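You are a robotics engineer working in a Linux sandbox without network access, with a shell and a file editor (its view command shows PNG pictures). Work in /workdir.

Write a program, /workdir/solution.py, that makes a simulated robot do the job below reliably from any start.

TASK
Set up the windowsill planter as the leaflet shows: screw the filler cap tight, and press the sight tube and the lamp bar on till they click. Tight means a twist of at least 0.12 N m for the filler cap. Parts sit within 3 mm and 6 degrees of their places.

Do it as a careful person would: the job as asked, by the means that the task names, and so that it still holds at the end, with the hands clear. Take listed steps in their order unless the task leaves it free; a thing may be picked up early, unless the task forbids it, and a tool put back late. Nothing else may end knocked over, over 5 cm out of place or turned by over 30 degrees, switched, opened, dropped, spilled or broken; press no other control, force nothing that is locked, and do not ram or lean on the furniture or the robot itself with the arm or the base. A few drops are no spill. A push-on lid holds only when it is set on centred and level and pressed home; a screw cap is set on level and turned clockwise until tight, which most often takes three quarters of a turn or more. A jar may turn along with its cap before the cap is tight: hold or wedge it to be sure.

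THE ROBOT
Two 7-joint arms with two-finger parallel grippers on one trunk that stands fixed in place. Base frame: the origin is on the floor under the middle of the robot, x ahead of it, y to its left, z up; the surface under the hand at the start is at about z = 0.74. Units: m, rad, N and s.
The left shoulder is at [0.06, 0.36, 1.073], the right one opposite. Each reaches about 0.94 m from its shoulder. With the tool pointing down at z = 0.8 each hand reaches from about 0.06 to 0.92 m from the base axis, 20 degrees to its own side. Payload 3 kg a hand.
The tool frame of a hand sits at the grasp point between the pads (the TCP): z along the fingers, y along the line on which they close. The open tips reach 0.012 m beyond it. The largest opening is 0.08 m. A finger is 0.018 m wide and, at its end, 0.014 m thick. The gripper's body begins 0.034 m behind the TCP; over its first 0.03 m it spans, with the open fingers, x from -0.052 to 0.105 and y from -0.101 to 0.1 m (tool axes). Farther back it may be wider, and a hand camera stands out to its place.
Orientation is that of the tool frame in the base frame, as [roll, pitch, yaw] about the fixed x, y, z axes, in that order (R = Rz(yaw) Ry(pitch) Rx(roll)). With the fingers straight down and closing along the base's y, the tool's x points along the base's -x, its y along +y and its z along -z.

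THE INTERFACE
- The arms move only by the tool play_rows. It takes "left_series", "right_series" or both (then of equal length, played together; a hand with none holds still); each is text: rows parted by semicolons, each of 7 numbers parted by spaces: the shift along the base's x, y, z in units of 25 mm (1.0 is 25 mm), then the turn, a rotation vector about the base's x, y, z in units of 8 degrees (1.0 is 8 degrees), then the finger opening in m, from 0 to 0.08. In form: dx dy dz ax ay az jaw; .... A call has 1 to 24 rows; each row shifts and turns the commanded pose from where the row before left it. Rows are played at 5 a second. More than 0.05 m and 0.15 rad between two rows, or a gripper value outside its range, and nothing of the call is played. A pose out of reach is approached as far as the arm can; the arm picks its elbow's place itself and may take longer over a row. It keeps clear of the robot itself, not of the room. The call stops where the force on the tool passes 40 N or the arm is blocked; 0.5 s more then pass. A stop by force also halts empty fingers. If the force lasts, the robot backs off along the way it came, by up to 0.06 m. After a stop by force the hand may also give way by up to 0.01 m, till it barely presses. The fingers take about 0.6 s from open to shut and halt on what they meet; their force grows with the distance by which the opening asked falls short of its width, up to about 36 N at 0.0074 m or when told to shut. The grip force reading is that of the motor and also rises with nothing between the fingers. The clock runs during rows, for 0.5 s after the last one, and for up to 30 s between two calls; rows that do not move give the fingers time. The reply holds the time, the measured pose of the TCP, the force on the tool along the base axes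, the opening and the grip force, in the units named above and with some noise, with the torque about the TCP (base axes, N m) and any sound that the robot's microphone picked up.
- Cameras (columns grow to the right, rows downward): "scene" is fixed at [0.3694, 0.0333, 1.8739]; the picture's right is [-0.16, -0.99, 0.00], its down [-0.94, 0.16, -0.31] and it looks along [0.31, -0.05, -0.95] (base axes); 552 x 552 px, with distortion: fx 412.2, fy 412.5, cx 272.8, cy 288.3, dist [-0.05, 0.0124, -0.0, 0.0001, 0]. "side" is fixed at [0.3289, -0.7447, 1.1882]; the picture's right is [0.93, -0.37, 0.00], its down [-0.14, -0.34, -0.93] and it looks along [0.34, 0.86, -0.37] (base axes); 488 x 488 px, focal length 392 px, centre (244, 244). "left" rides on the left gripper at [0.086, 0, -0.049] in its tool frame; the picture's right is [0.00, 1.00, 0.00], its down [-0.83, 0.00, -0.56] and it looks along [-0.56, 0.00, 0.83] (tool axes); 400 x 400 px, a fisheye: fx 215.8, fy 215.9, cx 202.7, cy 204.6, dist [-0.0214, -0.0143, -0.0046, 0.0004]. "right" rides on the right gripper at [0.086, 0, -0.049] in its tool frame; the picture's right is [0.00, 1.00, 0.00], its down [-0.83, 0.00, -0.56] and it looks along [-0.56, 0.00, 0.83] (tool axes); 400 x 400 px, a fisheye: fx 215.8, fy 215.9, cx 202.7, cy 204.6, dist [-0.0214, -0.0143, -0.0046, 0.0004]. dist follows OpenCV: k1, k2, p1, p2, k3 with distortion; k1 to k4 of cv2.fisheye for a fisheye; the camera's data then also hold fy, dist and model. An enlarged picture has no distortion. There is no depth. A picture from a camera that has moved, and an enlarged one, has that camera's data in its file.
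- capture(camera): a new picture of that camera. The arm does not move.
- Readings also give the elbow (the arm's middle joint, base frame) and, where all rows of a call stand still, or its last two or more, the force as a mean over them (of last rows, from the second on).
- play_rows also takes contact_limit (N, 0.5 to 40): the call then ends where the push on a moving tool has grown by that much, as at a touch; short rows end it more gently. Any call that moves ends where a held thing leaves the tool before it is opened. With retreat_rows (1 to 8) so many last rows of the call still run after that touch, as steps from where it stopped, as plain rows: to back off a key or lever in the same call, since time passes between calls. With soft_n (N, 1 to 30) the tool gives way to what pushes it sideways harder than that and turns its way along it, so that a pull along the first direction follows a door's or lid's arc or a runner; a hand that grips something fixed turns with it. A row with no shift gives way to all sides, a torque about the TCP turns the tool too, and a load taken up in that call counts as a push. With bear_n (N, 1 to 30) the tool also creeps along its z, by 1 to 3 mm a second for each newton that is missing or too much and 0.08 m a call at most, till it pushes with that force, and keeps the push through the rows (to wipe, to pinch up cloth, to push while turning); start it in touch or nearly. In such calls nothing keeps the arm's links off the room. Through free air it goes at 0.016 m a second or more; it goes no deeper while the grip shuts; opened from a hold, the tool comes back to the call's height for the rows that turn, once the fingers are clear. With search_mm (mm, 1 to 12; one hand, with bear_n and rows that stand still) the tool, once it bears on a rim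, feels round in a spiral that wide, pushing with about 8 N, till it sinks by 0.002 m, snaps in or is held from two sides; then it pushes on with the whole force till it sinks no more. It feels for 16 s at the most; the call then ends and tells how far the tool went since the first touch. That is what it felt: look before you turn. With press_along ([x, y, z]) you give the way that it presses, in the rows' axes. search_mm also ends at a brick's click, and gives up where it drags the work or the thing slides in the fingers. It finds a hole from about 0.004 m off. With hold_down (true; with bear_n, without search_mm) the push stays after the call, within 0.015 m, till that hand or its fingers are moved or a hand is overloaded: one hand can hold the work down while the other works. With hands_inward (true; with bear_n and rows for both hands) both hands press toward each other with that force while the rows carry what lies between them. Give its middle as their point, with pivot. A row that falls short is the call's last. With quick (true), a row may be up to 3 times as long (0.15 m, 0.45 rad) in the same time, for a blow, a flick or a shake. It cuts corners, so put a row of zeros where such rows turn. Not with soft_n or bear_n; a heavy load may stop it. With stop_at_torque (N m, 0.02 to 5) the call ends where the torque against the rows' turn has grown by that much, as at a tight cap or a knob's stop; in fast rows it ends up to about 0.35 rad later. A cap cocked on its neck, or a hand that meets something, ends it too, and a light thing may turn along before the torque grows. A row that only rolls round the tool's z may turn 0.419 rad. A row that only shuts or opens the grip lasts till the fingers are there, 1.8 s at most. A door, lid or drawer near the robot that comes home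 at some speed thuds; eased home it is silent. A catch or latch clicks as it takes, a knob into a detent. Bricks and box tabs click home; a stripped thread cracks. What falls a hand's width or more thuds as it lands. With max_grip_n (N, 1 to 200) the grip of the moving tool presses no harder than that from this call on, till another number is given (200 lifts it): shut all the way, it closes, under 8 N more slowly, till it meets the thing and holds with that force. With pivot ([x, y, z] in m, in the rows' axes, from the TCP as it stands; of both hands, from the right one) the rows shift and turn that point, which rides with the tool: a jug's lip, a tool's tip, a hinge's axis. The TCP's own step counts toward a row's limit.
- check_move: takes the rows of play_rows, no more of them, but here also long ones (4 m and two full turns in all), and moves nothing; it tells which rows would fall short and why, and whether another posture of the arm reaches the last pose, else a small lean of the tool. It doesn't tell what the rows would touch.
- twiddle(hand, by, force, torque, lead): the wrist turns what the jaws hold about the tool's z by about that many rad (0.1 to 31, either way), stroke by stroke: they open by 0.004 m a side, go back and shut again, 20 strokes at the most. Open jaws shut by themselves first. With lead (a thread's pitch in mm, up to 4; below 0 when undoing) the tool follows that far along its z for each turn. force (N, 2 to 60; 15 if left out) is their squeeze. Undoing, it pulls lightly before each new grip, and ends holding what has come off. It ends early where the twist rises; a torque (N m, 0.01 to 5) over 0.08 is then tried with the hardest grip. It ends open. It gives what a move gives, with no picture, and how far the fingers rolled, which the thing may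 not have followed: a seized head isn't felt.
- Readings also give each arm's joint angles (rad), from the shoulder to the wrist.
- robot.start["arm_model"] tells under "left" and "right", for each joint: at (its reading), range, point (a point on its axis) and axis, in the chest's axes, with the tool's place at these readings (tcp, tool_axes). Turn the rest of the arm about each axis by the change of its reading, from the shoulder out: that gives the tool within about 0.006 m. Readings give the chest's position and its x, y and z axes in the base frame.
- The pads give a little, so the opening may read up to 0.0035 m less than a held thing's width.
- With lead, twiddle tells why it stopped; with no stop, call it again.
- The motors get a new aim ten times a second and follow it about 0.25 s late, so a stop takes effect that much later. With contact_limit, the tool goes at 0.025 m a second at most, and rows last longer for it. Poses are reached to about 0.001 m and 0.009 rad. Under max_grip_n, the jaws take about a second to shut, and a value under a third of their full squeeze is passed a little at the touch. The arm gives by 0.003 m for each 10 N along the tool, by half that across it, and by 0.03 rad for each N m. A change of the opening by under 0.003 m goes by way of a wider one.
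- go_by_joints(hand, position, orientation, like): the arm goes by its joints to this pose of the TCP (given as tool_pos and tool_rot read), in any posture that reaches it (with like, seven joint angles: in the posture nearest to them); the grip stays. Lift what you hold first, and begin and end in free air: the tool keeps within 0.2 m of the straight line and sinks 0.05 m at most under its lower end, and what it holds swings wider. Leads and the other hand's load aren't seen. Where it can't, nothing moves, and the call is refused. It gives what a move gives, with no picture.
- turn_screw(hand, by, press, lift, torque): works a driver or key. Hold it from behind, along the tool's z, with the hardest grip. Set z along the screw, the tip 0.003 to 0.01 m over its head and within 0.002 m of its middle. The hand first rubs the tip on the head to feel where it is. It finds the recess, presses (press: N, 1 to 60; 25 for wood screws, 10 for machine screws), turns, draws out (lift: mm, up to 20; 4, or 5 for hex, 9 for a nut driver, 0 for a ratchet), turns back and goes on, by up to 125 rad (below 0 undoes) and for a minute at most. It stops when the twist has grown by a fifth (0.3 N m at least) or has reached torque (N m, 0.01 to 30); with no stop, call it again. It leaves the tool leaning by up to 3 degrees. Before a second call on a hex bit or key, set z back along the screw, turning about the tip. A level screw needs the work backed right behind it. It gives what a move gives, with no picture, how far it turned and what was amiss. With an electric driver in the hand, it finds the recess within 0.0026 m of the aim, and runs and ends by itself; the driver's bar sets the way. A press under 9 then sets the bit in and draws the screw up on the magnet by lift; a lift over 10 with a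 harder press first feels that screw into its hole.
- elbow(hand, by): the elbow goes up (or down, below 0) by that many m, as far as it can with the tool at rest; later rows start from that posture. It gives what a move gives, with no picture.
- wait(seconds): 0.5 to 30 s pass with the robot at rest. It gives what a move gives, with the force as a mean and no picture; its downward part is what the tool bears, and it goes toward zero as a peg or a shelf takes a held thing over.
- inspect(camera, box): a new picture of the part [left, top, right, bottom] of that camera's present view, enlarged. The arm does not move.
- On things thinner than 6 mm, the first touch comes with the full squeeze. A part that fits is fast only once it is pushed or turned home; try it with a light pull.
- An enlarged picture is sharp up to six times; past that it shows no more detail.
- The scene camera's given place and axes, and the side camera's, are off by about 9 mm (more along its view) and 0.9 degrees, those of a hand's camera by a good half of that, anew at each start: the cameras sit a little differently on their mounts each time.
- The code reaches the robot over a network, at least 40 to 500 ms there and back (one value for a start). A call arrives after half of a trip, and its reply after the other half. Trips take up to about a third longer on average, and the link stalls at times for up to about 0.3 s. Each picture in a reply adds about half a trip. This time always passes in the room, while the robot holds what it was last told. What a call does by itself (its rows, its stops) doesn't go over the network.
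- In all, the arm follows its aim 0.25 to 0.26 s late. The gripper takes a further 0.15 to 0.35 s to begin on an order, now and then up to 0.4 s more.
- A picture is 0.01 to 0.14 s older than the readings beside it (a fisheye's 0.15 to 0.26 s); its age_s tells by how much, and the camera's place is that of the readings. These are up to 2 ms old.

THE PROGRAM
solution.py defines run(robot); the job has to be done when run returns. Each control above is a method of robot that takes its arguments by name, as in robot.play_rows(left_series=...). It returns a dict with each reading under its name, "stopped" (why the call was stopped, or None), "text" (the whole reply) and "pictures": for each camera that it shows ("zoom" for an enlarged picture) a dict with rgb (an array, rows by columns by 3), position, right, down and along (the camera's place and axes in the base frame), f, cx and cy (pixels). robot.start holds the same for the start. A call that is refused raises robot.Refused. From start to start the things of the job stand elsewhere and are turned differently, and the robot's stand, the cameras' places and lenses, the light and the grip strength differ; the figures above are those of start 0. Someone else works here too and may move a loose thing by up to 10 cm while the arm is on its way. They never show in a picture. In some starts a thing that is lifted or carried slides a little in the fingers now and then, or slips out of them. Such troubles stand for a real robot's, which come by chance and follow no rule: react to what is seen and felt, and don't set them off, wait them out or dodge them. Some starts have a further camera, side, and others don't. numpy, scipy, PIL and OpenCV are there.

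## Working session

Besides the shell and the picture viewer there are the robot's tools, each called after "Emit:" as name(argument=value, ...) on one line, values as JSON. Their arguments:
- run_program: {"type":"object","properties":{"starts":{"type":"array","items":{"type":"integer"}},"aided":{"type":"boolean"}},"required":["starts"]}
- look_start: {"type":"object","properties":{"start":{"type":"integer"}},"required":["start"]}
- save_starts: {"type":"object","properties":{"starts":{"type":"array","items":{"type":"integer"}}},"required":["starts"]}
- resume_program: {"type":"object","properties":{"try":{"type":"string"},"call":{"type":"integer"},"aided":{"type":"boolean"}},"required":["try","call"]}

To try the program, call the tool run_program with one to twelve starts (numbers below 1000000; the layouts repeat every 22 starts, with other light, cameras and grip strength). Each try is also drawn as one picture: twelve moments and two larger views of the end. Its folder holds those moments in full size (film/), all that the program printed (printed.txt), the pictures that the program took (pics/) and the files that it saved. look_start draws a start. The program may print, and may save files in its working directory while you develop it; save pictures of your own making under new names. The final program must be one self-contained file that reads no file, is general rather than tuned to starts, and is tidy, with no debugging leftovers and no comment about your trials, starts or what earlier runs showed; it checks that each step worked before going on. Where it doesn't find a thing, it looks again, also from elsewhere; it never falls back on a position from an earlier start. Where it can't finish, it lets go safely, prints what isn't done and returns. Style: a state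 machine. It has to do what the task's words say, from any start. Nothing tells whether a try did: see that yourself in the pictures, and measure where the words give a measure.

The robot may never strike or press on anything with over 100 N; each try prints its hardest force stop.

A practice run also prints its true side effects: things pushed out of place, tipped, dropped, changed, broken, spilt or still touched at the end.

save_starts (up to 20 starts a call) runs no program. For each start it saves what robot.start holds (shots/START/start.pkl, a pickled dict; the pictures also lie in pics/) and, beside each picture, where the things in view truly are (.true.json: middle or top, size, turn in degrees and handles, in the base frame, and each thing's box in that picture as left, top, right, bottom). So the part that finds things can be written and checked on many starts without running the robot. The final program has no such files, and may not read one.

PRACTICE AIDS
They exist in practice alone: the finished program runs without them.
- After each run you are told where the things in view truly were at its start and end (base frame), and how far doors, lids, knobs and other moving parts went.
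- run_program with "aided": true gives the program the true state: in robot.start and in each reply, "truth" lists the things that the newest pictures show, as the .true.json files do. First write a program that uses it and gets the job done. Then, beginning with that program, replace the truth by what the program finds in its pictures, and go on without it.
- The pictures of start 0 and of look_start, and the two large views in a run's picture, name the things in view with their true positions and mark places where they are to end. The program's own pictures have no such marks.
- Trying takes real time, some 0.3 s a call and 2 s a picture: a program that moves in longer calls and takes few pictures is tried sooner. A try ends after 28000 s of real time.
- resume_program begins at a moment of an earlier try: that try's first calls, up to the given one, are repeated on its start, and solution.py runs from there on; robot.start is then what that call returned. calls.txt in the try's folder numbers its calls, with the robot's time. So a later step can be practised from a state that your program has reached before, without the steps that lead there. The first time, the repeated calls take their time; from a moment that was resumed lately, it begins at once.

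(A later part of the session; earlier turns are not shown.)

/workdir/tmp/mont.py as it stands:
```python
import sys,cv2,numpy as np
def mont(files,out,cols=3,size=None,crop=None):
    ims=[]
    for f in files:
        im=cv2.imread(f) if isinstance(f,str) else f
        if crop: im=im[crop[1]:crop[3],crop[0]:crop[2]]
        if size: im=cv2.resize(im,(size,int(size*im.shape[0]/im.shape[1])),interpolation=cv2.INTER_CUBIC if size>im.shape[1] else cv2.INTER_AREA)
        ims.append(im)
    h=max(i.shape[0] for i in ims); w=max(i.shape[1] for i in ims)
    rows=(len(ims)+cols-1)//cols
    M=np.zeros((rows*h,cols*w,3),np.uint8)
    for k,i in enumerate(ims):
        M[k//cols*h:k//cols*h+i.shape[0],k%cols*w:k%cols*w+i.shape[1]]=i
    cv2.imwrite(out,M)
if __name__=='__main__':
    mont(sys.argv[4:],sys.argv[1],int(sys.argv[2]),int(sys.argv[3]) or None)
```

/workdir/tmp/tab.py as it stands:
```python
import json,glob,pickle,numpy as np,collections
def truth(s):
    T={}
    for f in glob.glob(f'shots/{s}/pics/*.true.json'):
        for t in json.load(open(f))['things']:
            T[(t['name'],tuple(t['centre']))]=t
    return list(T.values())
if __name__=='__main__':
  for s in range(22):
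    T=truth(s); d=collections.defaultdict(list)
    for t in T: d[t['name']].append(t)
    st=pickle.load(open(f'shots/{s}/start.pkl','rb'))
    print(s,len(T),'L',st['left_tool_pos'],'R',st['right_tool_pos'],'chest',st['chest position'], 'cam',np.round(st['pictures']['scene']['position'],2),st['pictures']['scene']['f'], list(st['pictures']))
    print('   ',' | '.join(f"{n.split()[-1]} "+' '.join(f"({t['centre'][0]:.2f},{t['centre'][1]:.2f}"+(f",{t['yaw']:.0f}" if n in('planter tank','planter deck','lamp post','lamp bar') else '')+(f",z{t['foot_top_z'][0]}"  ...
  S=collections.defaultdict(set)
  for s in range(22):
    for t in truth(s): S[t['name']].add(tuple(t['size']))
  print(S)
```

```bash
cd /workdir; cat dev/d_arm.py dev/e_plan.py; cat dev/t_common.py
```

```text
# ---------------------------------------------------------------- arms

CAMERA_AT = vec(0.086, 0, -0.049)
CAMERA_ALONG = vec(-0.562, 0, 0.827)
UPPER_ARM, FOREARM = np.hypot(0.316, 0.0825), np.hypot(0.384, 0.0825)
WRIST_BACK, WRIST_ASIDE = 0.2075, 0.088


@dataclass
class Pose:
    """A tool frame with its heading counted through whole turns, as the wrist winds."""
    frame: Frame
    heading: float

    @staticmethod
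    def of(frame, near):
        return Pose(frame, near + wrap(frame.yaw - near))

    @staticmethod
    def at(point, heading, lean=0.0):
        return Pose(Frame(np.array(point, float), tool_axes(heading, lean)), heading)

    @property
    def p(self):
        return self.frame.p

    def moved(self, shift):
        return Pose(self.frame.moved(shift), self.heading)

    def raised(self, height):
        return self.moved(height * UP)

    def level(self, z):
        return self.raised(z - self.p[2])

    def toward(self, goal, share):
        start, end = (about_z(-pose.heading) @ pose.frame.R for pose in (self, goal))
        heading = self.heading + share * (goal.heading - self.heading)
        axes = about_z(heading) @ turn(share * turn_of(end @ start.T)) @ start
        return Pose(Frame(self.p + share * (goal.p - self.p), axes), heading)

    def steps_to(self, goal, shift, angle):
        start, end = (about_z(-pose.heading) @ pose.frame.R for pose in (self, goal))
        swing = np.hypot(goal.heading - self.heading, 1.4 * norm(turn_of(end @ start.T)))
        count = int(np.ceil(max(norm(goal.p - self.p) / shift, swing / angle, 1e-9)))
        return [self.toward(goal, (i + 1) / count) for i in range(count)]


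def row_between(start, end, jaw):
    numbers = [*(end.p - start.p) / 0.025,
               *turn_of(end.frame.R @ start.frame.R.T) / np.radians(8), jaw]
    return " ".join(f"{number:.6f}" for number in numbers)


def read_frame(reply, hand):
    roll, pitch, yaw = reply[hand + "_tool_rot"]
    return Frame(vec(*reply[hand + "_tool_pos"]),
                 about_z(yaw) @ turn((0, pitch, 0)) @ turn((roll, 0, 0)))


class Arm:
    """One arm: keeps the commanded pose, plays paths and knows what it can reach."""

    def __init__(self, robot, name):
        self.robot, self.name = robot, name
        self.side = 1 if name == "left" else -1
        model = robot.start["arm_model"][name]
        self.shoulder = vec(*robot.start["chest position"]) + model["point"][0]
        self.limits = np.array(model["range"])
        self.reply, self.heard = robot.start, ""
        self.aim = Pose.of(read_frame(self.reply, name), 0.0)
        self.jaw = min(self.width, 0.08)
        self.mount, self.wood = np.zeros(6), None
        self.lens = View(robot.start["pictures"][name])
        self.eye = self.aim.frame.inverse() @ self.lens.given
        self.home = Pose.at((0.29, 0.57 * self.side, 1.05), 0.3 * self.side)

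    @property
    def pose(self):
        return Pose.of(read_frame(self.reply, self.name), self.aim.heading)

    @property
    def width(self):
        return self.reply[self.name + "_grip_width"]

    @property
    def force(self):
        return vec(*self.reply[self.name + "_ft_force"])

    @property
    def moment(self):
        return vec(*self.reply[self.name + "_moment"])

    def bearing(self, point):
        return float(np.arctan2(*(point - self.shoulder)[1::-1]))

    def windings(self, frame):
        """The poses, whole turns of the wrist apart, that might give a tool frame."""
        neutral = self.bearing(frame.p) + self.side * self.limits[6].mean()
        first = Pose.of(frame, neutral)
        other = Pose(frame, first.heading - np.sign(first.heading - neutral) * 2 * np.pi)
        return [first] + [other] * int(abs(other.heading - neutral) < 3.5)

    def posture(self, poses):
        """Elbow-up posture for each pose: (room to the nearest limit, elbow, wrist).

        The room is in metres of stretch; a radian of a joint counts as a tenth of a metre.
        """
        point = np.array([pose.p for pose in poses])
        axes = np.array([pose.frame.R for pose in poses])
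        heading = np.array([pose.heading for pose in poses])
        along = axes[:, :, 2]
        flange = point - WRIST_BACK * along - self.shoulder
        aside = unit(np.cross(along, np.cross(UP, flange)))
        for _ in range(12):
            wrist = flange - WRIST_ASIDE * aside
            far = np.linalg.norm(wrist, axis=1)
            ahead = unit(wrist * (1, 1, 0))
            span = np.clip(far, 0.1, UPPER_ARM + FOREARM - 1e-4)
            rise = np.arcsin(wrist[:, 2] / far)
            upper = rise + np.arccos((UPPER_ARM**2 + span**2 - FOREARM**2) / (2 * UPPER_ARM * span))
            fore = rise - np.arccos((FOREARM**2 + span**2 - UPPER_ARM**2) / (2 * FOREARM * span)) - 0.212
            forearm = ahead * np.cos(fore)[:, None] + UP * np.sin(fore)[:, None]
            left = np.cross(UP, ahead)
            hinge = np.cross(forearm, along) + 1e-3 * left
            hinge = unit(hinge * np.sign(np.sum(hinge * left, 1))[:, None])
            wanted = unit(np.cross(along, hinge))
            unsettled = np.linalg.norm(wanted - aside, axis=1)
            aside = unit(aside + wanted)
        roll = np.arccos(np.clip(np.sum(hinge * left, 1), -1, 1))
        bend = np.arctan2(np.sum(forearm * aside, 1), np.sum(forearm * along, 1))
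        twist = np.arctan2(np.sum(axes[:, :, 1] * -aside, 1), np.sum(axes[:, :, 0] * -aside, 1))
        winding = heading - np.arctan2(ahead[:, 1], ahead[:, 0])
        twist = (winding + wrap(twist - winding)) * self.side
        angles = np.min([twist - self.limits[6, 0] - 0.15, self.limits[6, 1] - twist - 0.15,
                         self.limits[1, 1] - (np.pi / 2 - upper - 0.255) - 0.02, bend + 0.3,
                         1.3 - roll, 0.3 - 3 * unsettled], axis=0)
        room = np.min([UPPER_ARM + FOREARM - far, far - 0.21, 0.1 * angles], axis=0)
        elbow = UPPER_ARM * (ahead * np.cos(upper)[:, None] + UP * np.sin(upper)[:, None])
        return room, elbow + self.shoulder, wrist + self.shoulder

    def play(self, poses, **options):
        """Plays a row for each pose. Gives False where the arm stopped or fell short."""
        for first in range(0, len(poses), 24):
            path = [self.aim] + poses[first:first + 24]
            rows = ";".join(row_between(a, b, self.jaw) for a, b in zip(path, path[1:]))
            self.reply = self.robot.play_rows(**{self.name + "_series": rows}, **options)
            self.heard += str(self.reply.get("heard", ""))
            self.aim = path[-1]
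            if self.reply["stopped"] or "out of reach" in self.reply["text"]:
                self.aim = Pose.of(self.pose.frame, path[len(path) // 2].heading)
                return False
        return True

    def go(self, *goals, speed=0.2, rest=0, **options):
        """Straight through the goals at that speed, then so many rows at rest."""
        poses = [self.aim]
        for goal in goals:
            poses += poses[-1].steps_to(goal, speed / 5, 0.14)
        return self.play(poses[1:] + poses[-1:] * rest, **options)

    def settle(self, goal, point):
        """Corrects the aim till a point that rides with the tool is where the goal puts it."""
        for _ in range(4):
            here = self.pose.frame
            if norm(here.out(point) - goal.frame.out(point)) < 0.0005 and norm(here.R - goal.frame.R) < 0.008:
                break
            if not self.go(Pose.of(goal.frame @ here.inverse() @ self.aim.frame, goal.heading), speed=0.03, rest=1):
                raise Trouble("the hand was stopped short of its aim")
        self.aim = goal

    def set_jaw(self, width):
        self.jaw = float(np.clip(width, 0, 0.08))
        self.play([self.aim])

    def look(self, points=None, screens=()):
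        """The hand camera's whole picture, or an enlarged one of some points."""
        tool = self.pose.frame
        if points is None:
            picture = self.robot.capture(camera=self.name)["pictures"][self.name]
        else:
            self.lens.camera = (tool @ self.eye).nudged(self.mount)
            picture = self.robot.inspect(camera=self.name, box=self.lens.box(points, 14))["pictures"]["zoom"]
        view = View(picture, self.mount)
        view.screens = [(solid, tool @ BACKWARD) for solid in finger_blocks(round(1000 * self.width)) + HAND_BODY]
        view.screens += screens
        return view


# ---------------------------------------------------------------- planning

@dataclass(frozen=True)
class Handling:
    """How a kind of part is held and seated; lengths in mm."""
    width: float            # between the pads
    tip: float              # the fingertips' height over its foot
    entry: float            # how far over its seat it may first meet something
    shown: float = 0        # the height from which it can be seen once seated
    push: float = 3         # the force that seats it, N
    at: tuple = (0, 0)      # where it is held
    spins: tuple = ()       # the headings, in quarter turns, at which it can be held; any if none is given


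HANDLING = {
    "float": Handling(11.7, 55, 57, shown=57),
    "deck": Handling(12, 12.4, 25, push=4, at=FIN, spins=(0, 2)),
    "cap": Handling(35, 4, 12),
    "tube": Handling(30, 28, 21, push=7),
    "pot": Handling(46.7, 33.8, 33, shown=32.7),
    "seedling": Handling(30.5, 40.7, 40, shown=39),
    "dome": Handling(14.7, 54.2, 40),
    "post": Handling(15.8, 166, 50, shown=62, push=4, spins=(0, 1, 2, 3)),
    "bar": Handling(22, 2.5, 14, push=7, at=LAMP_BLOCK, spins=(1, 3)),
}
LEANS = (0, 0.25, -0.25, 0.5, -0.5, 0.75, -0.75, 1.0, 1.2)
JAW_PLAY = 14
LIFT, HOVER, CARRY_HEIGHT = 0.04, 0.012, TABLE + 0.09
GOOD_PLAN, POOR_PLAN = 2.0, 1.5


def grasp_of(kind, spin, lean):
    """The tool's frame in that of the part that it holds."""
    how = HANDLING[kind]
    reach = 12.3 * np.cos(lean) + 9 * abs(np.sin(lean))
    return Frame(vec(*how.at, how.tip + reach) / 1000, tool_axes(spin, lean))


def spins_of(kind, frame):
    if HANDLING[kind].spins:
        return np.pi / 2 * vec(*HANDLING[kind].spins)
    if frame.tilt < 0.15:
        return np.radians(np.arange(0, 360, 10))
    return np.arctan2(frame.R[2, 1], frame.R[2, 0]) + vec(0, np.pi)


def gap_between(points, solids, frame):
    local = frame.into(points)
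    return min(solid.distance(local).min(initial=1.0) for solid in solids)


def lowest(solids, frame):
    return min(frame.out(solid.points)[:, 2].min() for solid in solids)


class Space:
    """The things on the table as a cloud of points that the arms keep clear of."""

    def __init__(self, things):
        self.points = np.vstack([np.zeros((0, 3))] + [thing.skin for thing in things])

    def around(self, point, radius, floor=0.0):
        points = self.points[self.points[:, 2] > floor]
        return points[np.linalg.norm(points - point, axis=1) < radius]

    def arm_gap(self, pose, elbow, wrist):
        """The clearance of all but the fingers."""
        back = pose.frame @ BACKWARD
        body = HAND_BODY + [HAND_CAMERA]
        gaps = [gap_between(self.around(back.out((0, 0, 0.07)), 0.16), body, back), lowest(body, back) - TABLE - 0.008]
        joints = back.out((0, 0, 0.13)), back.out((0, 0, WRIST_BACK + 0.02)), wrist, elbow
        high = self.points[self.points[:, 2] > min(joint[2] for joint in joints) - 0.09]
        for start, end, radius in zip(joints, joints[1:], (0.047, 0.056, 0.06)):
            share = np.clip((high - start) @ (end - start) / norm(end - start) ** 2, 0, 1)
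            gaps.append(np.linalg.norm(high - start - share[:, None] * (end - start), axis=1).min(initial=1.0) - radius)
        return min(gaps)

    def finger_gap(self, pose, opening, downward=False):
        """The fingers' clearance; on the way down, what stays under their tips does not count."""
        back, fingers = pose.frame @ BACKWARD, finger_blocks(round(opening))
        return gap_between(self.around(pose.p, 0.1, downward * lowest(fingers, back)), fingers, back)

    def free(self, arm, poses, margin, opening, load=None):
        """Whether the arm reaches all these poses and clears everything by a margin, with its load."""
        room, elbows, wrists = arm.posture(poses)
        if room.min() < 0.002:
            return False
        for pose, elbow, wrist in zip(poses, elbows, wrists):
            if min(self.finger_gap(pose, opening), self.arm_gap(pose, elbow, wrist)) < margin:
                return False
            if load and gap_between(self.around(pose.p, 0.24), BULK[load.kind], pose.frame @ load.frame) < margin:
                return False
        return True

    def route(self, arm, start, goal, opening, load=None):
        """Poses to go through: up, across as low as is safe, and down. None if there is no free way."""
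        hanging = [pose.p[2] - lowest(BULK[load.kind], pose.frame @ load.frame) if load else 0.04
                   for pose in (start, start.toward(goal, 0.5), goal)]
        floor = max(start.p[2], goal.p[2], CARRY_HEIGHT + max(hanging))
        for margin, rise, back in itertools.product((0.018, 0.006), np.arange(0, 0.3, 0.025), (0, 0.05, 0.12)):
            first, last = (pose.level(floor + rise).moved(back * unit((arm.shoulder - pose.p) * (1, 1, 0)))
                           for pose in (start, goal))
            ends = start.steps_to(first, 0.02, 1) + last.steps_to(goal, 0.02, 1)[:-1]
            if (self.free(arm, [first] + first.steps_to(last, 0.03, 0.25), margin, opening, load)
                    and (self.free(arm, ends, 0.003, opening, load) if back else arm.posture(ends)[0].min() > 0)):
                return [first, last, goal]
        return None

    def vantage(self, arm, point, heading, lean, distance, margin=0.03):
        """A pose whose camera looks at a point, drawn back and up as far as need be; None if there is none."""
        axes = tool_axes(heading, lean)
        ideal = Pose(Frame(point - axes @ (CAMERA_AT + distance * CAMERA_ALONG), axes), heading)
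        inward = unit((arm.shoulder - ideal.p) * (1, 1, 0))
        for back, rise in sorted(itertools.product(np.arange(0, 0.25, 0.03), np.arange(0, 0.16, 0.03)), key=sum):
            pose = ideal.moved(back * inward + rise * UP)
            if arm.posture([pose])[0][0] > 0.015 and self.free(arm, [pose], margin, 80):
                return pose
        return None

    def holds(self, arm, kind, frame, lean, lift):
        """The ways to hold a part that stands in a frame, as (worth, spin, pose)."""
        options = [(spin, pose) for spin in spins_of(kind, frame)
                   for pose in arm.windings(frame @ grasp_of(kind, spin, lean))]
        poses = [pose for _, pose in options]
        room, elbows, wrists = arm.posture(poses)
        room = np.minimum(room, arm.posture([pose.raised(lift) for pose in poses])[0])
        own, found = Space([Thing(kind, frame)]), []
        for index in np.flatnonzero(room > 0.005):
            spin, pose = options[index]
            gap = self.finger_gap(pose, HANDLING[kind].width + JAW_PLAY, downward=True)
            for space in (self, own):
                if gap > 0.002:
                    gap = min(gap, space.arm_gap(pose, elbows[index], wrists[index]) + 0.004 * (space is own) - 0.002)
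            if gap > 0.002:
                twist = abs(pose.heading - arm.bearing(pose.p))
                found.append((min(gap / 0.012, 1) + 20 * min(room[index], 0.03) - 0.03 * twist, spin, pose))
        return found


@dataclass
class Plan:
    """One hand takes a part at the pick pose and lets go of it at the place pose."""
    worth: float
    arm: Arm
    part: Thing
    pick: Pose
    place: Pose
    final: bool = True

    @property
    def load(self):
        """The part in the tool's frame."""
        return Thing(self.part.kind, self.pick.frame.inverse() @ self.part.frame)

    @property
    def hover(self):
        return self.place.raised(HANDLING[self.part.kind].entry / 1000 + HOVER)


def plan_move(arms, part, goal, others):
    """The best plan to bring a part to a goal frame among other things, or None."""
    space, how, best = Space(others), HANDLING[part.kind], None
    for lean, (rank, arm) in itertools.product(LEANS, enumerate(arms)):
        cost = abs(lean) + 0.15 * rank
        if best and best.worth > 3.1 - cost:
            continue
        picks = space.holds(arm, part.kind, part.frame, lean, LIFT)
        places = space.holds(arm, part.kind, goal, lean, how.entry / 1000 + HOVER) if picks else []
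        plans = [Plan(first + second - cost - 0.01 * abs(place.heading - pick.heading), arm, part, pick, place)
                 for (first, spin, pick), (second, other_spin, place) in itertools.product(picks, places)
                 if spin == other_spin or part.kind not in ("deck", "bar")]
        for plan in sorted(plans, key=lambda plan: -plan.worth)[:2]:
            if (not best or plan.worth > best.worth) and space.route(
                    arm, plan.pick.raised(LIFT), plan.hover, how.width, plan.load):
                best = plan
    return best


def free_spots(part, others, overhead):
    """Frames on bare table at which a part could wait, the roomiest and handiest first."""
    points = Space([thing for thing in others if "tray" not in thing.kind]).points
    rims = Space([thing for thing in others if "tray" in thing.kind]).points
    yaws = (0, -np.pi / 2, np.pi / 2, np.pi) if part.kind in ("deck", "bar") else (0,)
    spots = []
    for x, y, yaw in itertools.product(np.arange(0.36, 0.7, 0.05), np.arange(-0.5, 0.65, 0.05), yaws):
        frame = upright(x, y, TABLE, yaw)
        if overhead.bare(frame.out(SKIN[part.kind])) and gap_between(rims, BULK[part.kind], frame) > 0.03:
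            room = gap_between(points[::3] * (1, 1, 0) + TABLE * UP, BULK[part.kind], frame)
            if room > 0.04:
                spots.append((min(room, 0.14) - 0.1 * norm(frame.p - part.frame.p), frame))
    return [frame for _, frame in sorted(spots, key=lambda spot: -spot[0])]


def plan_relay(arms, part, goal, others, overhead):
    """A plan to set a part down where a better plan can take it on to its goal."""
    spots = free_spots(part, others, overhead)
    spots = sorted(spots[:max(len(spots) // 2, 8)], key=lambda spot: norm(spot.p - goal.p) + norm(spot.p - part.frame.p))
    for spot in spots[:8]:
        first = plan_move(arms, part, spot, others)
        if not first and not HANDLING[part.kind].spins:
            return None
        second = first and plan_move(arms, Thing(part.kind, spot), goal, others)
        if second and second.worth > GOOD_PLAN:
            return replace(first, final=False)
    return None


def plan_clearing(arms, part, goal, others, loose, overhead):
    """A plan to move aside a loose neighbour that keeps the hand from a part or from its goal."""
    def nearness(thing):
        return min(np.linalg.norm(thing.skin - frame.p - 0.12 * UP, axis=1).min() for frame in (part.frame, goal))

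    for blocker in sorted((thing for thing in loose if thing is not part), key=nearness)[:3]:
        rest = [thing for thing in others if thing is not blocker]
        if plan_move(arms, part, goal, rest) or plan_relay(arms, part, goal, rest, overhead):
            for spot in free_spots(blocker, rest + [part], overhead)[:8]:
                after = rest + [Thing(blocker.kind, spot)]
                plan = plan_move(arms, blocker, spot, rest + [part])
                if plan and (plan_move(arms, part, goal, after) or plan_relay(arms, part, goal, after, overhead)):
                    return replace(plan, final=False)
    return None


def plan_step(arms, parts, goal, things, loose, overhead):
    """The next move toward getting one of some like parts to a goal: direct if that is easy, else by a detour."""
    def others(part):
        return [thing for thing in things if thing is not part]

    best = None
    for part in parts:
        plan = plan_move(arms, part, goal, others(part))
        if plan and (not best or plan.worth > best.worth):
            best = plan
        if best and best.worth > GOOD_PLAN:
            return best
    for part in parts:
        plan = plan_relay(arms, part, goal, others(part), overhead)
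        if plan and plan.worth > (best.worth + 0.3 if best else 0):
            best = plan
    if not best or best.worth < POOR_PLAN:
        for part in parts:
            plan = plan_clearing(arms, part, goal, others(part), loose, overhead)
            if plan:
                return plan
    return best


import pickle
np.set_printoptions(suppress=True, precision=4, linewidth=170)
def arms_of(robot, headings=(0, 0)):
    if "arm_model" not in robot.start:
        old = pickle.load(open("/workdir/shots/1/start.pkl", "rb"))
        robot.start["arm_model"] = old["arm_model"]
    arms = [Arm(robot, h) for h in HANDS]
    for a, h in zip(arms, headings):
        a.aim = Pose.of(a.aim.frame, h)
    return arms
def say(a, tag=""):
    L = a.reply
    extra = [l for l in L['text'].split('\n') if not l.startswith(('time_s','left_','right_','chest','stops so','stopped in','left joints','right joints'))]
    print(f"{tag} t={L['time_s']:.1f}", a.name[0], a.pose.p, 'h%.2f' % a.pose.heading, 'e', np.round((a.pose.p - a.aim.p) * 1000, 1), 'F', a.force, 'M', a.moment, 'w', a.width, (L['stopped'] or '')[:70], extra or '', L.get('heard', '-'))
def tell(robot, *names):
    T = robot.capture(camera='scene')['truth']
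    print('   TRUTH', [(t['name'].split()[-1], t['centre'], t['yaw'], t['tilt'], t['foot_top_z']) for t in T if t['name'].split()[-1] in names])
def zoom(a, P, half):
    f = a.pose.frame; c = f.out(CAMERA_AT)
    A = f.R @ np.array([[0,1,0],[-.827,0,-.562],[-.562,0,.827]]).T
    v = A.T @ (np.array(P) - c); th = np.arctan2(np.hypot(v[0], v[1]), v[2]); u = v[:2] / np.hypot(v[0], v[1]) * th * 215.8 + [202.7, 204.6]
    r = half / np.linalg.norm(v) * 215.8
    box = np.clip([u[0]-r, u[1]-r, u[0]+r, u[1]+r], 0, 399).astype(int).tolist()
    return a.robot.inspect(camera=a.name, box=box)['pictures']['zoom']
def over(a, p, yaw, z=.93, lean=0):
    if a.aim.p[2] < z: a.go(a.aim.level(z), speed=.12)
    a.go(Pose.at((p[0], p[1], z), yaw, lean))
def pick(a, p, yaw, jaw, z=.93, lean=0):
    a.jaw = jaw; over(a, p, yaw, z, lean)
    a.go(Pose.at(vec(*p) + .008 * UP, yaw, lean), speed=.12); a.go(Pose.at(p, yaw, lean), speed=.02)
    a.set_jaw(0); say(a, 'picked')
import builtins
def print(*a, **k):
    with open('log.txt', 'a') as f: builtins.print(*a, file=f, **k)
import signal, os
def _late(*_):
    import traceback
    print('WATCHDOG', ''.join(traceback.format_stack()[-6:])); os._exit(3)
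signal.signal(signal.SIGALRM, _late); signal.alarm(900)
```

View /workdir/start0/pics/000_scene.png

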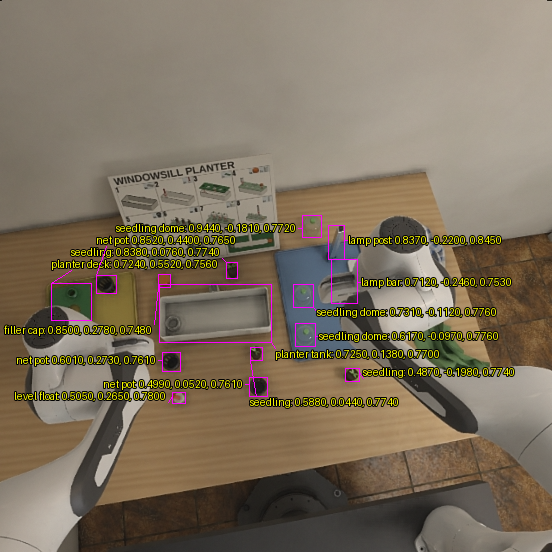

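```bash
cd /workdir; cat tmp/lib.py; cat tmp/t_plan.py; ls runs | tail -40; ls shots
```

```text
import pickle,glob,json,sys,time,os
os.chdir('/workdir'); sys.path.insert(0,'tmp')
from mont import mont
for _f in sorted(glob.glob('dev/[a-f]_*.py')): exec(compile(open(_f).read(),_f,'exec'))
np.set_printoptions(suppress=True,precision=2,linewidth=170)
SETS={22:'019',34:'020',36:'020',38:'020',43:'020'}
def data(s):
    D=pickle.load(open(f'runs/{SETS[s]}_start{s}/data.pkl','rb'))
    for d in D: d['pic']['rgb']=cv2.imdecode(d['jpg'],1)
    return D
def load(f):
    d=json.load(open(f[:-4]+'.json')); d['rgb']=cv2.imread(f)[:,:,::-1].copy(); return d
def kind_of(t): return t['name'].split()[-1]
def true_frame(t):
    f=upright(*t['centre'][:2],t['foot_top_z'][0],np.radians(t['yaw']))
    return f@Frame(vec(0,-.0126,0)) if kind_of(t)=='tank' else f
def draw(v,items,k=2):
    im=cv2.resize(v.rgb[:,:,::-1].astype(np.uint8),None,fx=k,fy=k,interpolation=cv2.INTER_CUBIC)
    for solids,f in items:
        for u in outline(v,solids,f)[1]: cv2.circle(im,tuple(np.round(((u+.5)*k-.5)*16).astype(int).tolist()),10,(0,255,255),-1,cv2.LINE_AA,4)
    return im
def views_of(ds,mount=np.zeros(6)):
    out=[]
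    for d in ds:
        v=View(d['pic'],mount); v.screens=[(s,Frame(*d['tool'])@BACKWARD) for s in finger_blocks(round(1000*d["width"]))+HAND_BODY]; out.append(v)
    return out
def calib(D,hand,show=False):
    tank=[true_frame(t) for t in D[0]['truth'] if kind_of(t)=='tank'][0]
    V=views_of([d for d in D if d['tag']=='cal' and d['hand']==hand]); S=SHAPES['tank']; fs=[]
    for v in V:
        f,sc=match(v,S,tank,each_of(freedoms(.02,.02,yaw=.05))); f,su=refine([v],S,f,freedoms(.01,.01,.01,.02,.02,.05)); fs.append(f)
    m=np.zeros(6); f,su=refine(V,S,fs[0].raised(TABLE-fs[0].p[2]) if 0 else upright(*fs[0].p[:2],TABLE,fs[0].yaw),freedoms(.02,.02,yaw=.05),fs,m)
    if show: print(hand,'mount',m*1000,'tank err',(f.p-tank.p)*1000,'yaw %.2f'%np.degrees(f.yaw),'sup %.2f'%su)
    return m,f,V
def mounts(s):
    fn=f'tmp/mount{s}.pkl'
    if not os.path.exists(fn):
        D=data(s); S=SHAPES['tank']; out={}
        tank=[true_frame(t) for t in D[0]['truth'] if kind_of(t)=='tank'][0]
        for h in HANDS:
            m,f,V=calib(D,h)
            W=[v for v in views_of([d for d in D if d['tag']=='wide' and d['hand']==h],m) if len(outline(v,S,f)[0])>150]
            for _ in range(2): f,su=refine(V+W,S,f,freedoms(.02,.02,yaw=.05),None,m)
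            out[h]=(m,f.p-tank.p)
        pickle.dump(out,open(fn,'wb'))
    return pickle.load(open(fn,'rb'))
def crop(v,f,S,size=400):
    px=outline(v,S,f)[1]
    if not len(px): return np.zeros((size,size,3),np.uint8)
    c=(px.min(0)+px.max(0))/2; r=(px.max(0)-px.min(0)).max()*.6+4; k=size/2/r
    M=np.array([[k,0,size/2-k*c[0]],[0,k,size/2-k*c[1]]]); im=cv2.warpAffine(v.rgb[:,:,::-1].astype(np.uint8),M,(size,size),flags=cv2.INTER_CUBIC)
    for u in px[::2]: cv2.circle(im,tuple(np.round((M@[*u,1])*16).astype(int).tolist()),12,(0,255,255),-1,cv2.LINE_AA,4)
    return im
import tab
TILES=[22,34,36,38,43,25,26,27,29,37,41]
def folder(s): return f"runs/{'019' if s==22 else '020'}_start{s}"
def tiles(s): return [load(f) for f in sorted(glob.glob(folder(s)+'/pics/*_zoom.png'))[:6]]
def scene_of(s): return load(sorted(glob.glob(folder(s)+'/pics/*_scene.png'))[1])
def truth_of(s):
    if s in SETS: return data(s)[0]['truth']
    return tab.truth(s%22)
exec(open('/workdir/tmp/lib.py').read())
def seat(at,z): return Frame(vec(*at,z)/1000)
STEPS=[("float",seat(WELL,5)),("deck",seat((0,0),55)),("cap",seat(NECK,65)),("tube",seat(WELL,65)),*[(k,seat(HOLES[i],z)) for k,z in(("pot",33),("seedling",36),("dome",65)) for i in(1,0,2)],("post",seat(SOCKET,5)),("bar",seat((0,28.8),195))]
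class Rb: pass
for s in map(int,sys.argv[1:]):
    rb=Rb(); rb.start=pickle.load(open(f'shots/{s}/start.pkl','rb')); arms=[Arm(rb,h) for h in HANDS]; t0=time.time()
    T=[Thing(kind_of(t),true_frame(t)) for t in tab.truth(s)]; g=lambda k:[t for t in T if t.kind==k]; tank=g('tank')[0]; b=g('bar')[0].frame.p; loose=[t for t in T if t is not tank]
    T+=[Thing('leaflet',standing('leaflet')[1].moved(vec(b[0]+.18,b[1]+.385,0))),Thing('wall',upright(b[0]+.37,0,TABLE,-np.pi/2)),Thing('blue tray',upright(b[0]-.005,b[1]+.075,TABLE)),Thing('yellow tray',upright(b[0]+.005,b[1]+.74,TABLE))]
    T0=[Thing(t.kind,t.frame) for t in T]; O=Rb(); O.bare=lambda p:p[:,1].min()>b[1]-.08 and not any(t.near(p.mean(0),.03) for t in T0 if 'tray' in t.kind)
    out=[]
    for k,st in STEPS:
      goal=tank.frame@st
      for n in range(4):
        P=plan_step(arms,[t for t in loose if t.kind==k],goal,T,loose,O)
        if not P: part=[t for t in loose if t.kind==k][0]; out.append(k[:2]+'-NONE(%.2f,%.2f)'%tuple(part.frame.p[:2])); part.frame=goal; loose.remove(part); break
        a=P.arm; lean=np.arcsin((about_z(-P.pick.heading)@P.pick.frame.R)[0,2]); P.part.frame=P.place.frame@P.load.frame
        if P.worth<2.4 or not P.final or abs(lean)>.3: out.append('%s%s%s%s%s'%(P.part.kind[:3],a.name[0].upper(),'%+.2f'%-lean if abs(lean)>.1 else '','(%.1f)'%P.worth,'' if P.final else '>%.2f,%.2f'%tuple(P.part.frame.p[:2])))
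        if a is not arms[0]: arms.reverse()
        if P.final: loose.remove(P.part); break
    print(s,'%.0fs'%(time.time()-t0),' '.join(out),flush=True)
001_start0
004_start5
005_start1
006_start1
006_start8
007_start8
008_start1
009_start1
010_start8
011_start8
012_start8
013_start8
014_start8
015_start8
016_start8
017_start8
019_start22
020_start25
020_start26
020_start27
020_start29
020_start34
020_start36
020_start37
020_start38
020_start41
020_start43
0
1
10
11
12
13
14
15
16
17
18
19
2
20
21
3
4
5
6
7
8
9
```

```bash
cd /workdir; ls runs/017_start8 runs/020_start34 | head -40; for r in 015 016 017; do echo == $r; cat runs/${r}_start8/printed.txt | cut -c1-220 | head -40; done
```

```text
runs/017_start8:
calls.txt
film
film.png
pics
printed.txt
solution.py

runs/020_start34:
calls.txt
data.pkl
film
film.png
log.txt
pics
printed.txt
solution.py
== 015
regrip t=192.7 l [0.6388 0.0118 0.8226] h1.00 e [0.6 0.3 0.8] F [ 0.3 -0.8  0. ] M [-0.04  0.01 -0.03] w 0.0347   -
turn 1.91 t=198.1 l [0.6401 0.01   0.8216] h-0.90 e [ 1.9 -1.5  6. ] F [-5.1  0.5 20. ] M [-0.06  0.04  0.01] w 0.0346   -
turn 3.82 t=203.5 l [0.6397 0.0104 0.8209] h-2.81 e [ 1.5 -1.1  5.7] F [-4.1  2.3 19. ] M [0.15 0.14 0.01] w 0.0346   -
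regrip t=213.9 l [0.6409 0.0116 0.8174] h1.01 e [ 1.2  1.1 -3.5] F [-0.5 -0.5  4. ] M [-0.02  0.03 -0.01] w 0.0349   -
turn 4.02 t=215.4 l [0.6431 0.0106 0.8172] h0.81 e [0. 0. 0.] F [0.7 0.9 2.3] M [-0.03  0.    0.04] w 0.0349 stopped in row 4 (left hand): the torque grew by the amount asked; the  -
rest t=217.0 l [0.6441 0.0099 0.8169] h0.80 e [ 1.  -0.7  6.3] F [-4.4  4.1 21. ] M [0.14 0.21 0.05] w 0.0349   -
['left_mean force: [-4.19, 3.24, 17.36]', 'right_mean force: [0.16, 0.15, -0.09]']
rest t=218.7 l [0.6441 0.0099 0.8169] h0.80 e [ 1.  -0.7  6.1] F [-4.1  1.4 20.5] M [0.13 0.29 0.06] w 0.0349   -
['left_mean force: [-3.88, 2.54, 19.74]', 'right_mean force: [-0.1, -0.1, -0.14]']
rest t=220.2 l [0.6442 0.0099 0.8169] h0.80 e [ 1.1 -0.7  6.2] F [-3.3  2.9 20.7] M [0.1  0.27 0.  ] w 0.0349   -
['left_mean force: [-3.69, 2.27, 20.24]', 'right_mean force: [0.3, 0.04, 0.12]']
   TRUTH [('tank', [0.659, 0.131, 0.77], -89.0, 0, [0.74, 0.801]), ('deck', [0.646, 0.131, 0.807], -89.0, 0, [0.795, 0.819]), ('cap', [0.642, 0.007, 0.816], 17.0, 0, [0.808, 0.824])]
turn t=221.2 l [0.6442 0.0099 0.8169] h0.80 e [ 1.1 -0.7  6.3] F [-3.7  1.8 20.9] M [0.15 0.26 0.25] w 0.0349   -
turn t=222.0 l [0.6443 0.0097 0.8169] h0.80 e [ 1.2 -0.9  5.7] F [-3.1  1.2 19. ] M [0.11 0.23 0.3 ] w 0.0349   -
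turn t=222.8 l [0.6444 0.0096 0.8169] h0.79 e [ 1.3 -1.   6.3] F [-3.4  1.1 21.1] M [0.15 0.24 0.32] w 0.0349   -
   TRUTH [('tank', [0.659, 0.131, 0.77], -89.0, 0, [0.74, 0.801]), ('deck', [0.647, 0.131, 0.807], -89.0, 0, [0.795, 0.819]), ('cap', [0.642, 0.007, 0.816], 16.0, 0, [0.808, 0.824])]
ease t=224.6 l [0.6434 0.0104 0.8173] h0.78 e [ 0.3 -0.2  0. ] F [-0.7  1.  -0.2] M [-0.03  0.01  0.06] w 0.0349   -
 t=225.8 l [0.6433 0.0104 0.8175] h0.78 e [ 0.2 -0.2  0.2] F [-0.2 -1.  -0.4] M [ 0.01  0.02 -0.01] w 0.0497   -
   TRUTH [('tank', [0.659, 0.131, 0.77], -89.0, 0, [0.74, 0.801]), ('deck', [0.646, 0.132, 0.807], -89.0, 0, [0.795, 0.819]), ('cap', [0.64, 0.008, 0.816], 15.0, 0, [0.808, 0.824])]
== 016
 t=315.0 r [0.7194 0.1357 0.9651] h3.14 e [-0.1  0.7 -1.4] F [ 0.1  0.2 -0.6] M [-0.03 -0.05  0.03] w 0.0219   -
bar t=316.4 r [0.7192 0.1356 0.9638] h3.14 e [-0.3  0.6 -1.2] F [ 0.3 -0.1 -0.9] M [-0.02 -0.03  0.02] w 0.0219   -
bar t=317.6 r [0.7195 0.1357 0.9621] h3.14 e [ 0.   0.7 -1.4] F [-0.3  0.3 -1.5] M [ 0.   -0.09  0.  ] w 0.0219   -
bar t=318.8 r [0.7193 0.1357 0.9604] h3.14 e [-0.2  0.7 -1.6] F [ 0.2 -0.3 -0.9] M [-0.01 -0.06 -0.01] w 0.0219   -
bar t=320.0 r [0.7197 0.1357 0.9593] h3.14 e [ 0.2  0.7 -1.2] F [1.1 0.5 0. ] M [ 0.   -0.06  0.  ] w 0.0219   -
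bar t=321.2 r [0.7189 0.136  0.9572] h3.14 e [-0.6  1.  -1.8] F [-0.5 -0.1 -0.2] M [-0.02 -0.07 -0.02] w 0.0219   -
bar t=322.4 r [0.719  0.1359 0.956 ] h3.14 e [-0.5  0.9 -1.5] F [0.7 0.4 0.3] M [ 0.02  0.   -0.03] w 0.0219   -
bar t=323.6 r [0.7191 0.1361 0.9549] h3.14 e [-0.4  1.1 -1.1] F [ 1.1  0.6 -1. ] M [ 0.02 -0.03 -0.01] w 0.0219   -
bar t=324.8 r [0.7192 0.1359 0.9531] h3.14 e [-0.3  0.9 -1.4] F [-0.2  0.6 -0.7] M [ 0.   -0.08 -0.04] w 0.0219   -
bar t=326.0 r [0.7192 0.1361 0.952 ] h3.14 e [-0.3  1.1 -1. ] F [0.  0.3 0.6] M [ 0.01 -0.04  0.  ] w 0.0219   -
bar t=327.2 r [0.7189 0.1358 0.9512] h3.14 e [-0.6  0.8 -0.3] F [-0.5 -0.5  1.6] M [-0.07  0.04  0.  ] w 0.0219   -
bar t=328.4 r [0.7191 0.1356 0.9504] h3.14 e [-0.4  0.6  0.4] F [-1.4 -0.5  2.5] M [-0.11  0.15 -0.01] w 0.0219  ['heard: snap'] snap
bar t=329.6 r [0.7191 0.1356 0.9503] h3.14 e [-0.4  0.6  1.8] F [-1.4 -1.9  6.3] M [-0.25  0.22  0.04] w 0.0219   -
bar t=330.8 r [0.7187 0.1356 0.9503] h3.14 e [-0.8  0.6  3.3] F [-1.7 -1.4  6.5] M [-0.16  0.11 -0.02] w 0.0219   -
bar t=332.0 r [0.7189 0.1356 0.9501] h3.14 e [-0.6  0.6  4.6] F [-0.8 -1.5  9. ] M [-0.17  0.13  0.02] w 0.0219   -
bar t=333.2 r [0.7192 0.1357 0.95  ] h3.14 e [-0.3  0.7  6. ] F [-1.4 -1.9 11.9] M [-0.29  0.32 -0.02] w 0.0219   -
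bar t=334.4 r [0.719  0.1358 0.9499] h3.14 e [-0.5  0.8  7.4] F [-1.6 -1.6 12.3] M [-0.32  0.2  -0.02] w 0.0219   -
   TRUTH [('tank', [0.661, 0.135, 0.771], -90.0, 1, [0.739, 0.803]), ('post', [0.72, 0.136, 0.846], -90.0, 0, [0.744, 0.948]), ('bar', [0.678, 0.136, 0.944], -90.0, 0, [0.934, 0.953])]
 t=335.8 r [0.7189 0.1358 0.9502] h3.14 e [-0.6  0.8  4. ] F [-1.1 -0.8  8.2] M [-0.09  0.08  0.03] w 0.0219   -
pull t=336.9 r [0.7188 0.1359 0.9502] h3.14 e [-0.7  0.9  3. ] F [-0.3 -1.5  5.8] M [-0.13  0.12 -0.01] w 0.0219   -
pull t=338.1 r [0.7193 0.1359 0.9502] h3.14 e [-0.2  0.9  2. ] F [-0.9  0.   5.3] M [-0.11  0.09  0.03] w 0.0219   -
pull t=339.4 r [0.7189 0.1359 0.9503] h3.14 e [-0.6  0.9  1.1] F [-0.5  0.   2.5] M [-0.14  0.06  0.01] w 0.0219   -
 t=340.6 r [0.719  0.1359 0.9502] h3.14 e [-0.5  0.9  4. ] F [-1.5 -1.1  8.6] M [-0.35  0.21  0.  ] w 0.0219   -
   TRUTH [('tank', [0.66, 0.135, 0.77], -90.0, 0, [0.74, 0.801]), ('post', [0.718, 0.135, 0.847], -90.0, 1, [0.745, 0.948]), ('bar', [0.673, 0.135, 0.943], -90.0, 1, [0.933, 0.953])]
== 017
regrip t=195.5 l [0.6387 0.0117 0.8251] h1.00 e [ 0.1  0.  -2.6] F [ 0.1 -0.3  0.1] M [-0.02  0.02 -0.04] w 0.0347   -
press t=196.7 l [0.6388 0.0116 0.8251] h1.00 e [ 0.2 -0.1  1.4] F [-0.6  1.9  7. ] M [ 0.03  0.09 -0.02] w 0.0347   -
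turn 1.43 t=202.1 l [0.6387 0.0113 0.8246] h-0.43 e [ 0.1 -0.4  1.5] F [-0.9 -0.7  6.4] M [0.06 0.1  0.03] w 0.0347   -
turn 2.87 t=207.5 l [0.6383 0.0109 0.824 ] h-1.86 e [-0.3 -0.8  1.4] F [0.1 0.  7.5] M [0.09 0.06 0.03] w 0.0347   -
turn 4.30 t=212.9 l [0.6385 0.0114 0.8233] h-3.30 e [-0.1 -0.3  1.3] F [-0.1 -1.5  4.4] M [0.04 0.02 0.01] w 0.0347   -
ease t=214.1 l [0.6381 0.0116 0.8249] h-3.29 e [-0.5 -0.1 -1.1] F [0.8 0.4 0.1] M [-0.03  0.01  0.01] w 0.0347   -
regrip t=225.4 l [0.6388 0.0118 0.8229] h1.01 e [-0.4  0.4 -1.2] F [-1.5 -0.7 -0.8] M [ 0.01 -0.01 -0.03] w 0.0343   -
press t=226.6 l [0.6391 0.0116 0.8228] h1.01 e [-0.1  0.2  2.7] F [-2.4  1.7  5.6] M [0.01 0.04 0.  ] w 0.0343   -
turn 5.74 t=232.0 l [0.6393 0.011  0.8223] h-0.43 e [ 0.1 -0.4  2.8] F [ 0.2 -1.7  4.7] M [0.01 0.08 0.04] w 0.0343   -
turn 7.17 t=237.4 l [0.639  0.0109 0.8219] h-1.86 e [-0.2 -0.5  3. ] F [-0.5 -0.3  5.3] M [ 0.07  0.07 -0.01] w 0.0343   -
turn 8.60 t=242.8 l [0.6392 0.0113 0.8214] h-3.29 e [-0.  -0.1  3. ] F [-0.7  1.4  5. ] M [ 0.    0.06 -0.01] w 0.0343   -
ease t=244.0 l [0.6393 0.0117 0.8227] h-3.29 e [0.1 0.3 0.3] F [ 0.2 -0.4  0.9] M [-0.15  0.04  0.01] w 0.0343   -
regrip t=257.0 l [0.6392 0.0113 0.8208] h1.01 e [ 0.1 -0.5  2. ] F [ 0.1 -0.5  0.1] M [-0.01  0.    0.01] w 0.0337   -
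press t=258.2 l [0.6396 0.0111 0.8208] h1.01 e [ 0.5 -0.7  6. ] F [-1.9  1.6  8.3] M [0.03 0.09 0.03] w 0.0337   -
turn 9.98 t=264.3 l [0.6395 0.0111 0.8203] h-0.38 e [0. 0. 0.] F [ 0.6 -0.1  0.1] M [ 0.    0.03 -0.03] w 0.0337 stopped in row 24 (left hand): the torque grew by the amount asked; th  -
rest t=265.6 l [0.6396 0.0111 0.8203] h-0.38 e [0.1 0.  0. ] F [-0.3  0.3  0.8] M [ 0.02  0.03 -0.07] w 0.0337   -
   TRUTH [('tank', [0.659, 0.136, 0.77], -90.0, 0, [0.74, 0.801]), ('deck', [0.646, 0.135, 0.807], -89.0, 0, [0.795, 0.819]), ('cap', [0.64, 0.011, 0.813], -7.0, 0, [0.805, 0.821])]
creep t=266.5 l [0.6396 0.0111 0.8203] h-0.38 e [0.1 0.  0. ] F [ 0.2  0.8 -0.1] M [ 0.05  0.01 -0.05] w 0.0337   -
creep t=267.3 l [0.6395 0.0111 0.8203] h-0.38 e [0. 0. 0.] F [-0.1 -1.   1. ] M [-0.01  0.    0.05] w 0.0337   -
creep t=268.1 l [0.6394 0.0111 0.8203] h-0.39 e [-0.1  0.   0. ] F [-0.7 -0.2 -0.5] M [-0.01  0.04  0.13] w 0.0337   -
creep t=268.9 l [0.6394 0.0111 0.8203] h-0.39 e [-0.1  0.   0. ] F [-0.1  0.1  0.5] M [ 0.01 -0.01  0.18] w 0.0337   -
   TRUTH [('tank', [0.659, 0.136, 0.77], -90.0, 0, [0.74, 0.801]), ('deck', [0.647, 0.135, 0.807], -90.0, 0, [0.795, 0.819]), ('cap', [0.639, 0.011, 0.813], -8.0, 0, [0.805, 0.821])]
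press t=270.3 l [0.6396 0.011  0.8203] h-0.39 e [ 0.1 -0.1  4. ] F [-1.8  1.3  7.5] M [0.01 0.07 0.19] w 0.0337   -
creep t=271.1 l [0.6397 0.0109 0.8203] h-0.39 e [ 0.2 -0.2  4. ] F [-2.4  1.7  7.8] M [0.04 0.09 0.18] w 0.0337   -
creep t=271.9 l [0.6397 0.0109 0.8204] h-0.40 e [ 0.2 -0.2  4.1] F [-2.3 -0.5  6.6] M [0.04 0.06 0.19] w 0.0337   -
creep t=272.7 l [0.6401 0.0107 0.8203] h-0.41 e [ 0.6 -0.4  4. ] F [-1.6  1.7  6.1] M [0.07 0.08 0.2 ] w 0.0337   -
creep t=273.5 l [0.64   0.0107 0.8203] h-0.41 e [ 0.5 -0.4  4. ] F [ 1.3 -0.9  7.4] M [0.09 0.12 0.18] w 0.0337   -
creep t=274.3 l [0.64   0.0108 0.8203] h-0.42 e [ 0.5 -0.3  4. ] F [ 1.2 -0.7  6.9] M [0.08 0.11 0.18] w 0.0337   -
creep t=275.1 l [0.64   0.0108 0.8203] h-0.42 e [ 0.5 -0.3  4. ] F [ 1.3 -1.4  6.3] M [0.04 0.12 0.23] w 0.0337   -
   TRUTH [('tank', [0.659, 0.136, 0.77], -90.0, 0, [0.74, 0.801]), ('deck', [0.647, 0.135, 0.807], -90.0, 0, [0.795, 0.819]), ('cap', [0.64, 0.011, 0.813], -10.0, 0, [0.805, 0.821])]
ease t=276.9 l [0.6391 0.0111 0.8239] h-0.43 e [-0.4  0.  -0.4] F [-1.  -0.3 -1.9] M [-0.24  0.04  0.05] w 0.0337   -
creep t=277.7 l [0.6394 0.0109 0.824 ] h-0.44 e [-0.1 -0.2 -0.3] F [-1.  -0.1 -0.8] M [-0.23  0.04  0.09] w 0.0337   -
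creep t=278.5 l [0.6397 0.0115 0.8242] h-0.45 e [ 0.2  0.4 -0.1] F [-0.8 -0.1 -1.2] M [-0.17 -0.04  0.07] w 0.0337   -
creep t=279.3 l [0.6395 0.0115 0.8238] h-0.45 e [ 0.   0.4 -0.5] F [-1.1 -0.9 -1.2] M [-0.05  0.01  0.2 ] w 0.0337   -
creep t=280.1 l [0.6395 0.0115 0.8244] h-0.47 e [0.  0.4 0.1] F [ 0.3 -0.1 -1.1] M [-0.04 -0.02  0.15] w 0.0337   -
   TRUTH [('tank', [0.663, 0.136, 0.77], -91.0, 0, [0.74, 0.801]), ('deck', [0.651, 0.135, 0.811], -92.0, 0, [0.798, 0.823]), ('cap', [0.64, 0.011, 0.817], -13.0, 0, [0.809, 0.825])]
back t=281.1 l [0.6396 0.0113 0.8234] h-0.46 e [ 0.1  0.2 -0.9] F [ 0.1  0.4 -2.1] M [-0.24 -0.01 -0.02] w 0.0337   -
back t=282.0 l [0.6398 0.0111 0.8246] h-0.45 e [0.3 0.  0.3] F [ 0.5 -0.2 -1.8] M [-0.21  0.05  0.  ] w 0.0337   -
back t=282.8 l [0.64   0.0109 0.8236] h-0.45 e [ 0.5 -0.2 -0.7] F [ 0.1  0.5 -1.7] M [-0.12  0.01 -0.13] w 0.0337   -
back t=283.6 l [0.6403 0.011  0.8242] h-0.44 e [ 0.8 -0.1 -0.1] F [ 0.   0.5 -1.4] M [-0.07  0.01 -0.16] w 0.0337   -
```

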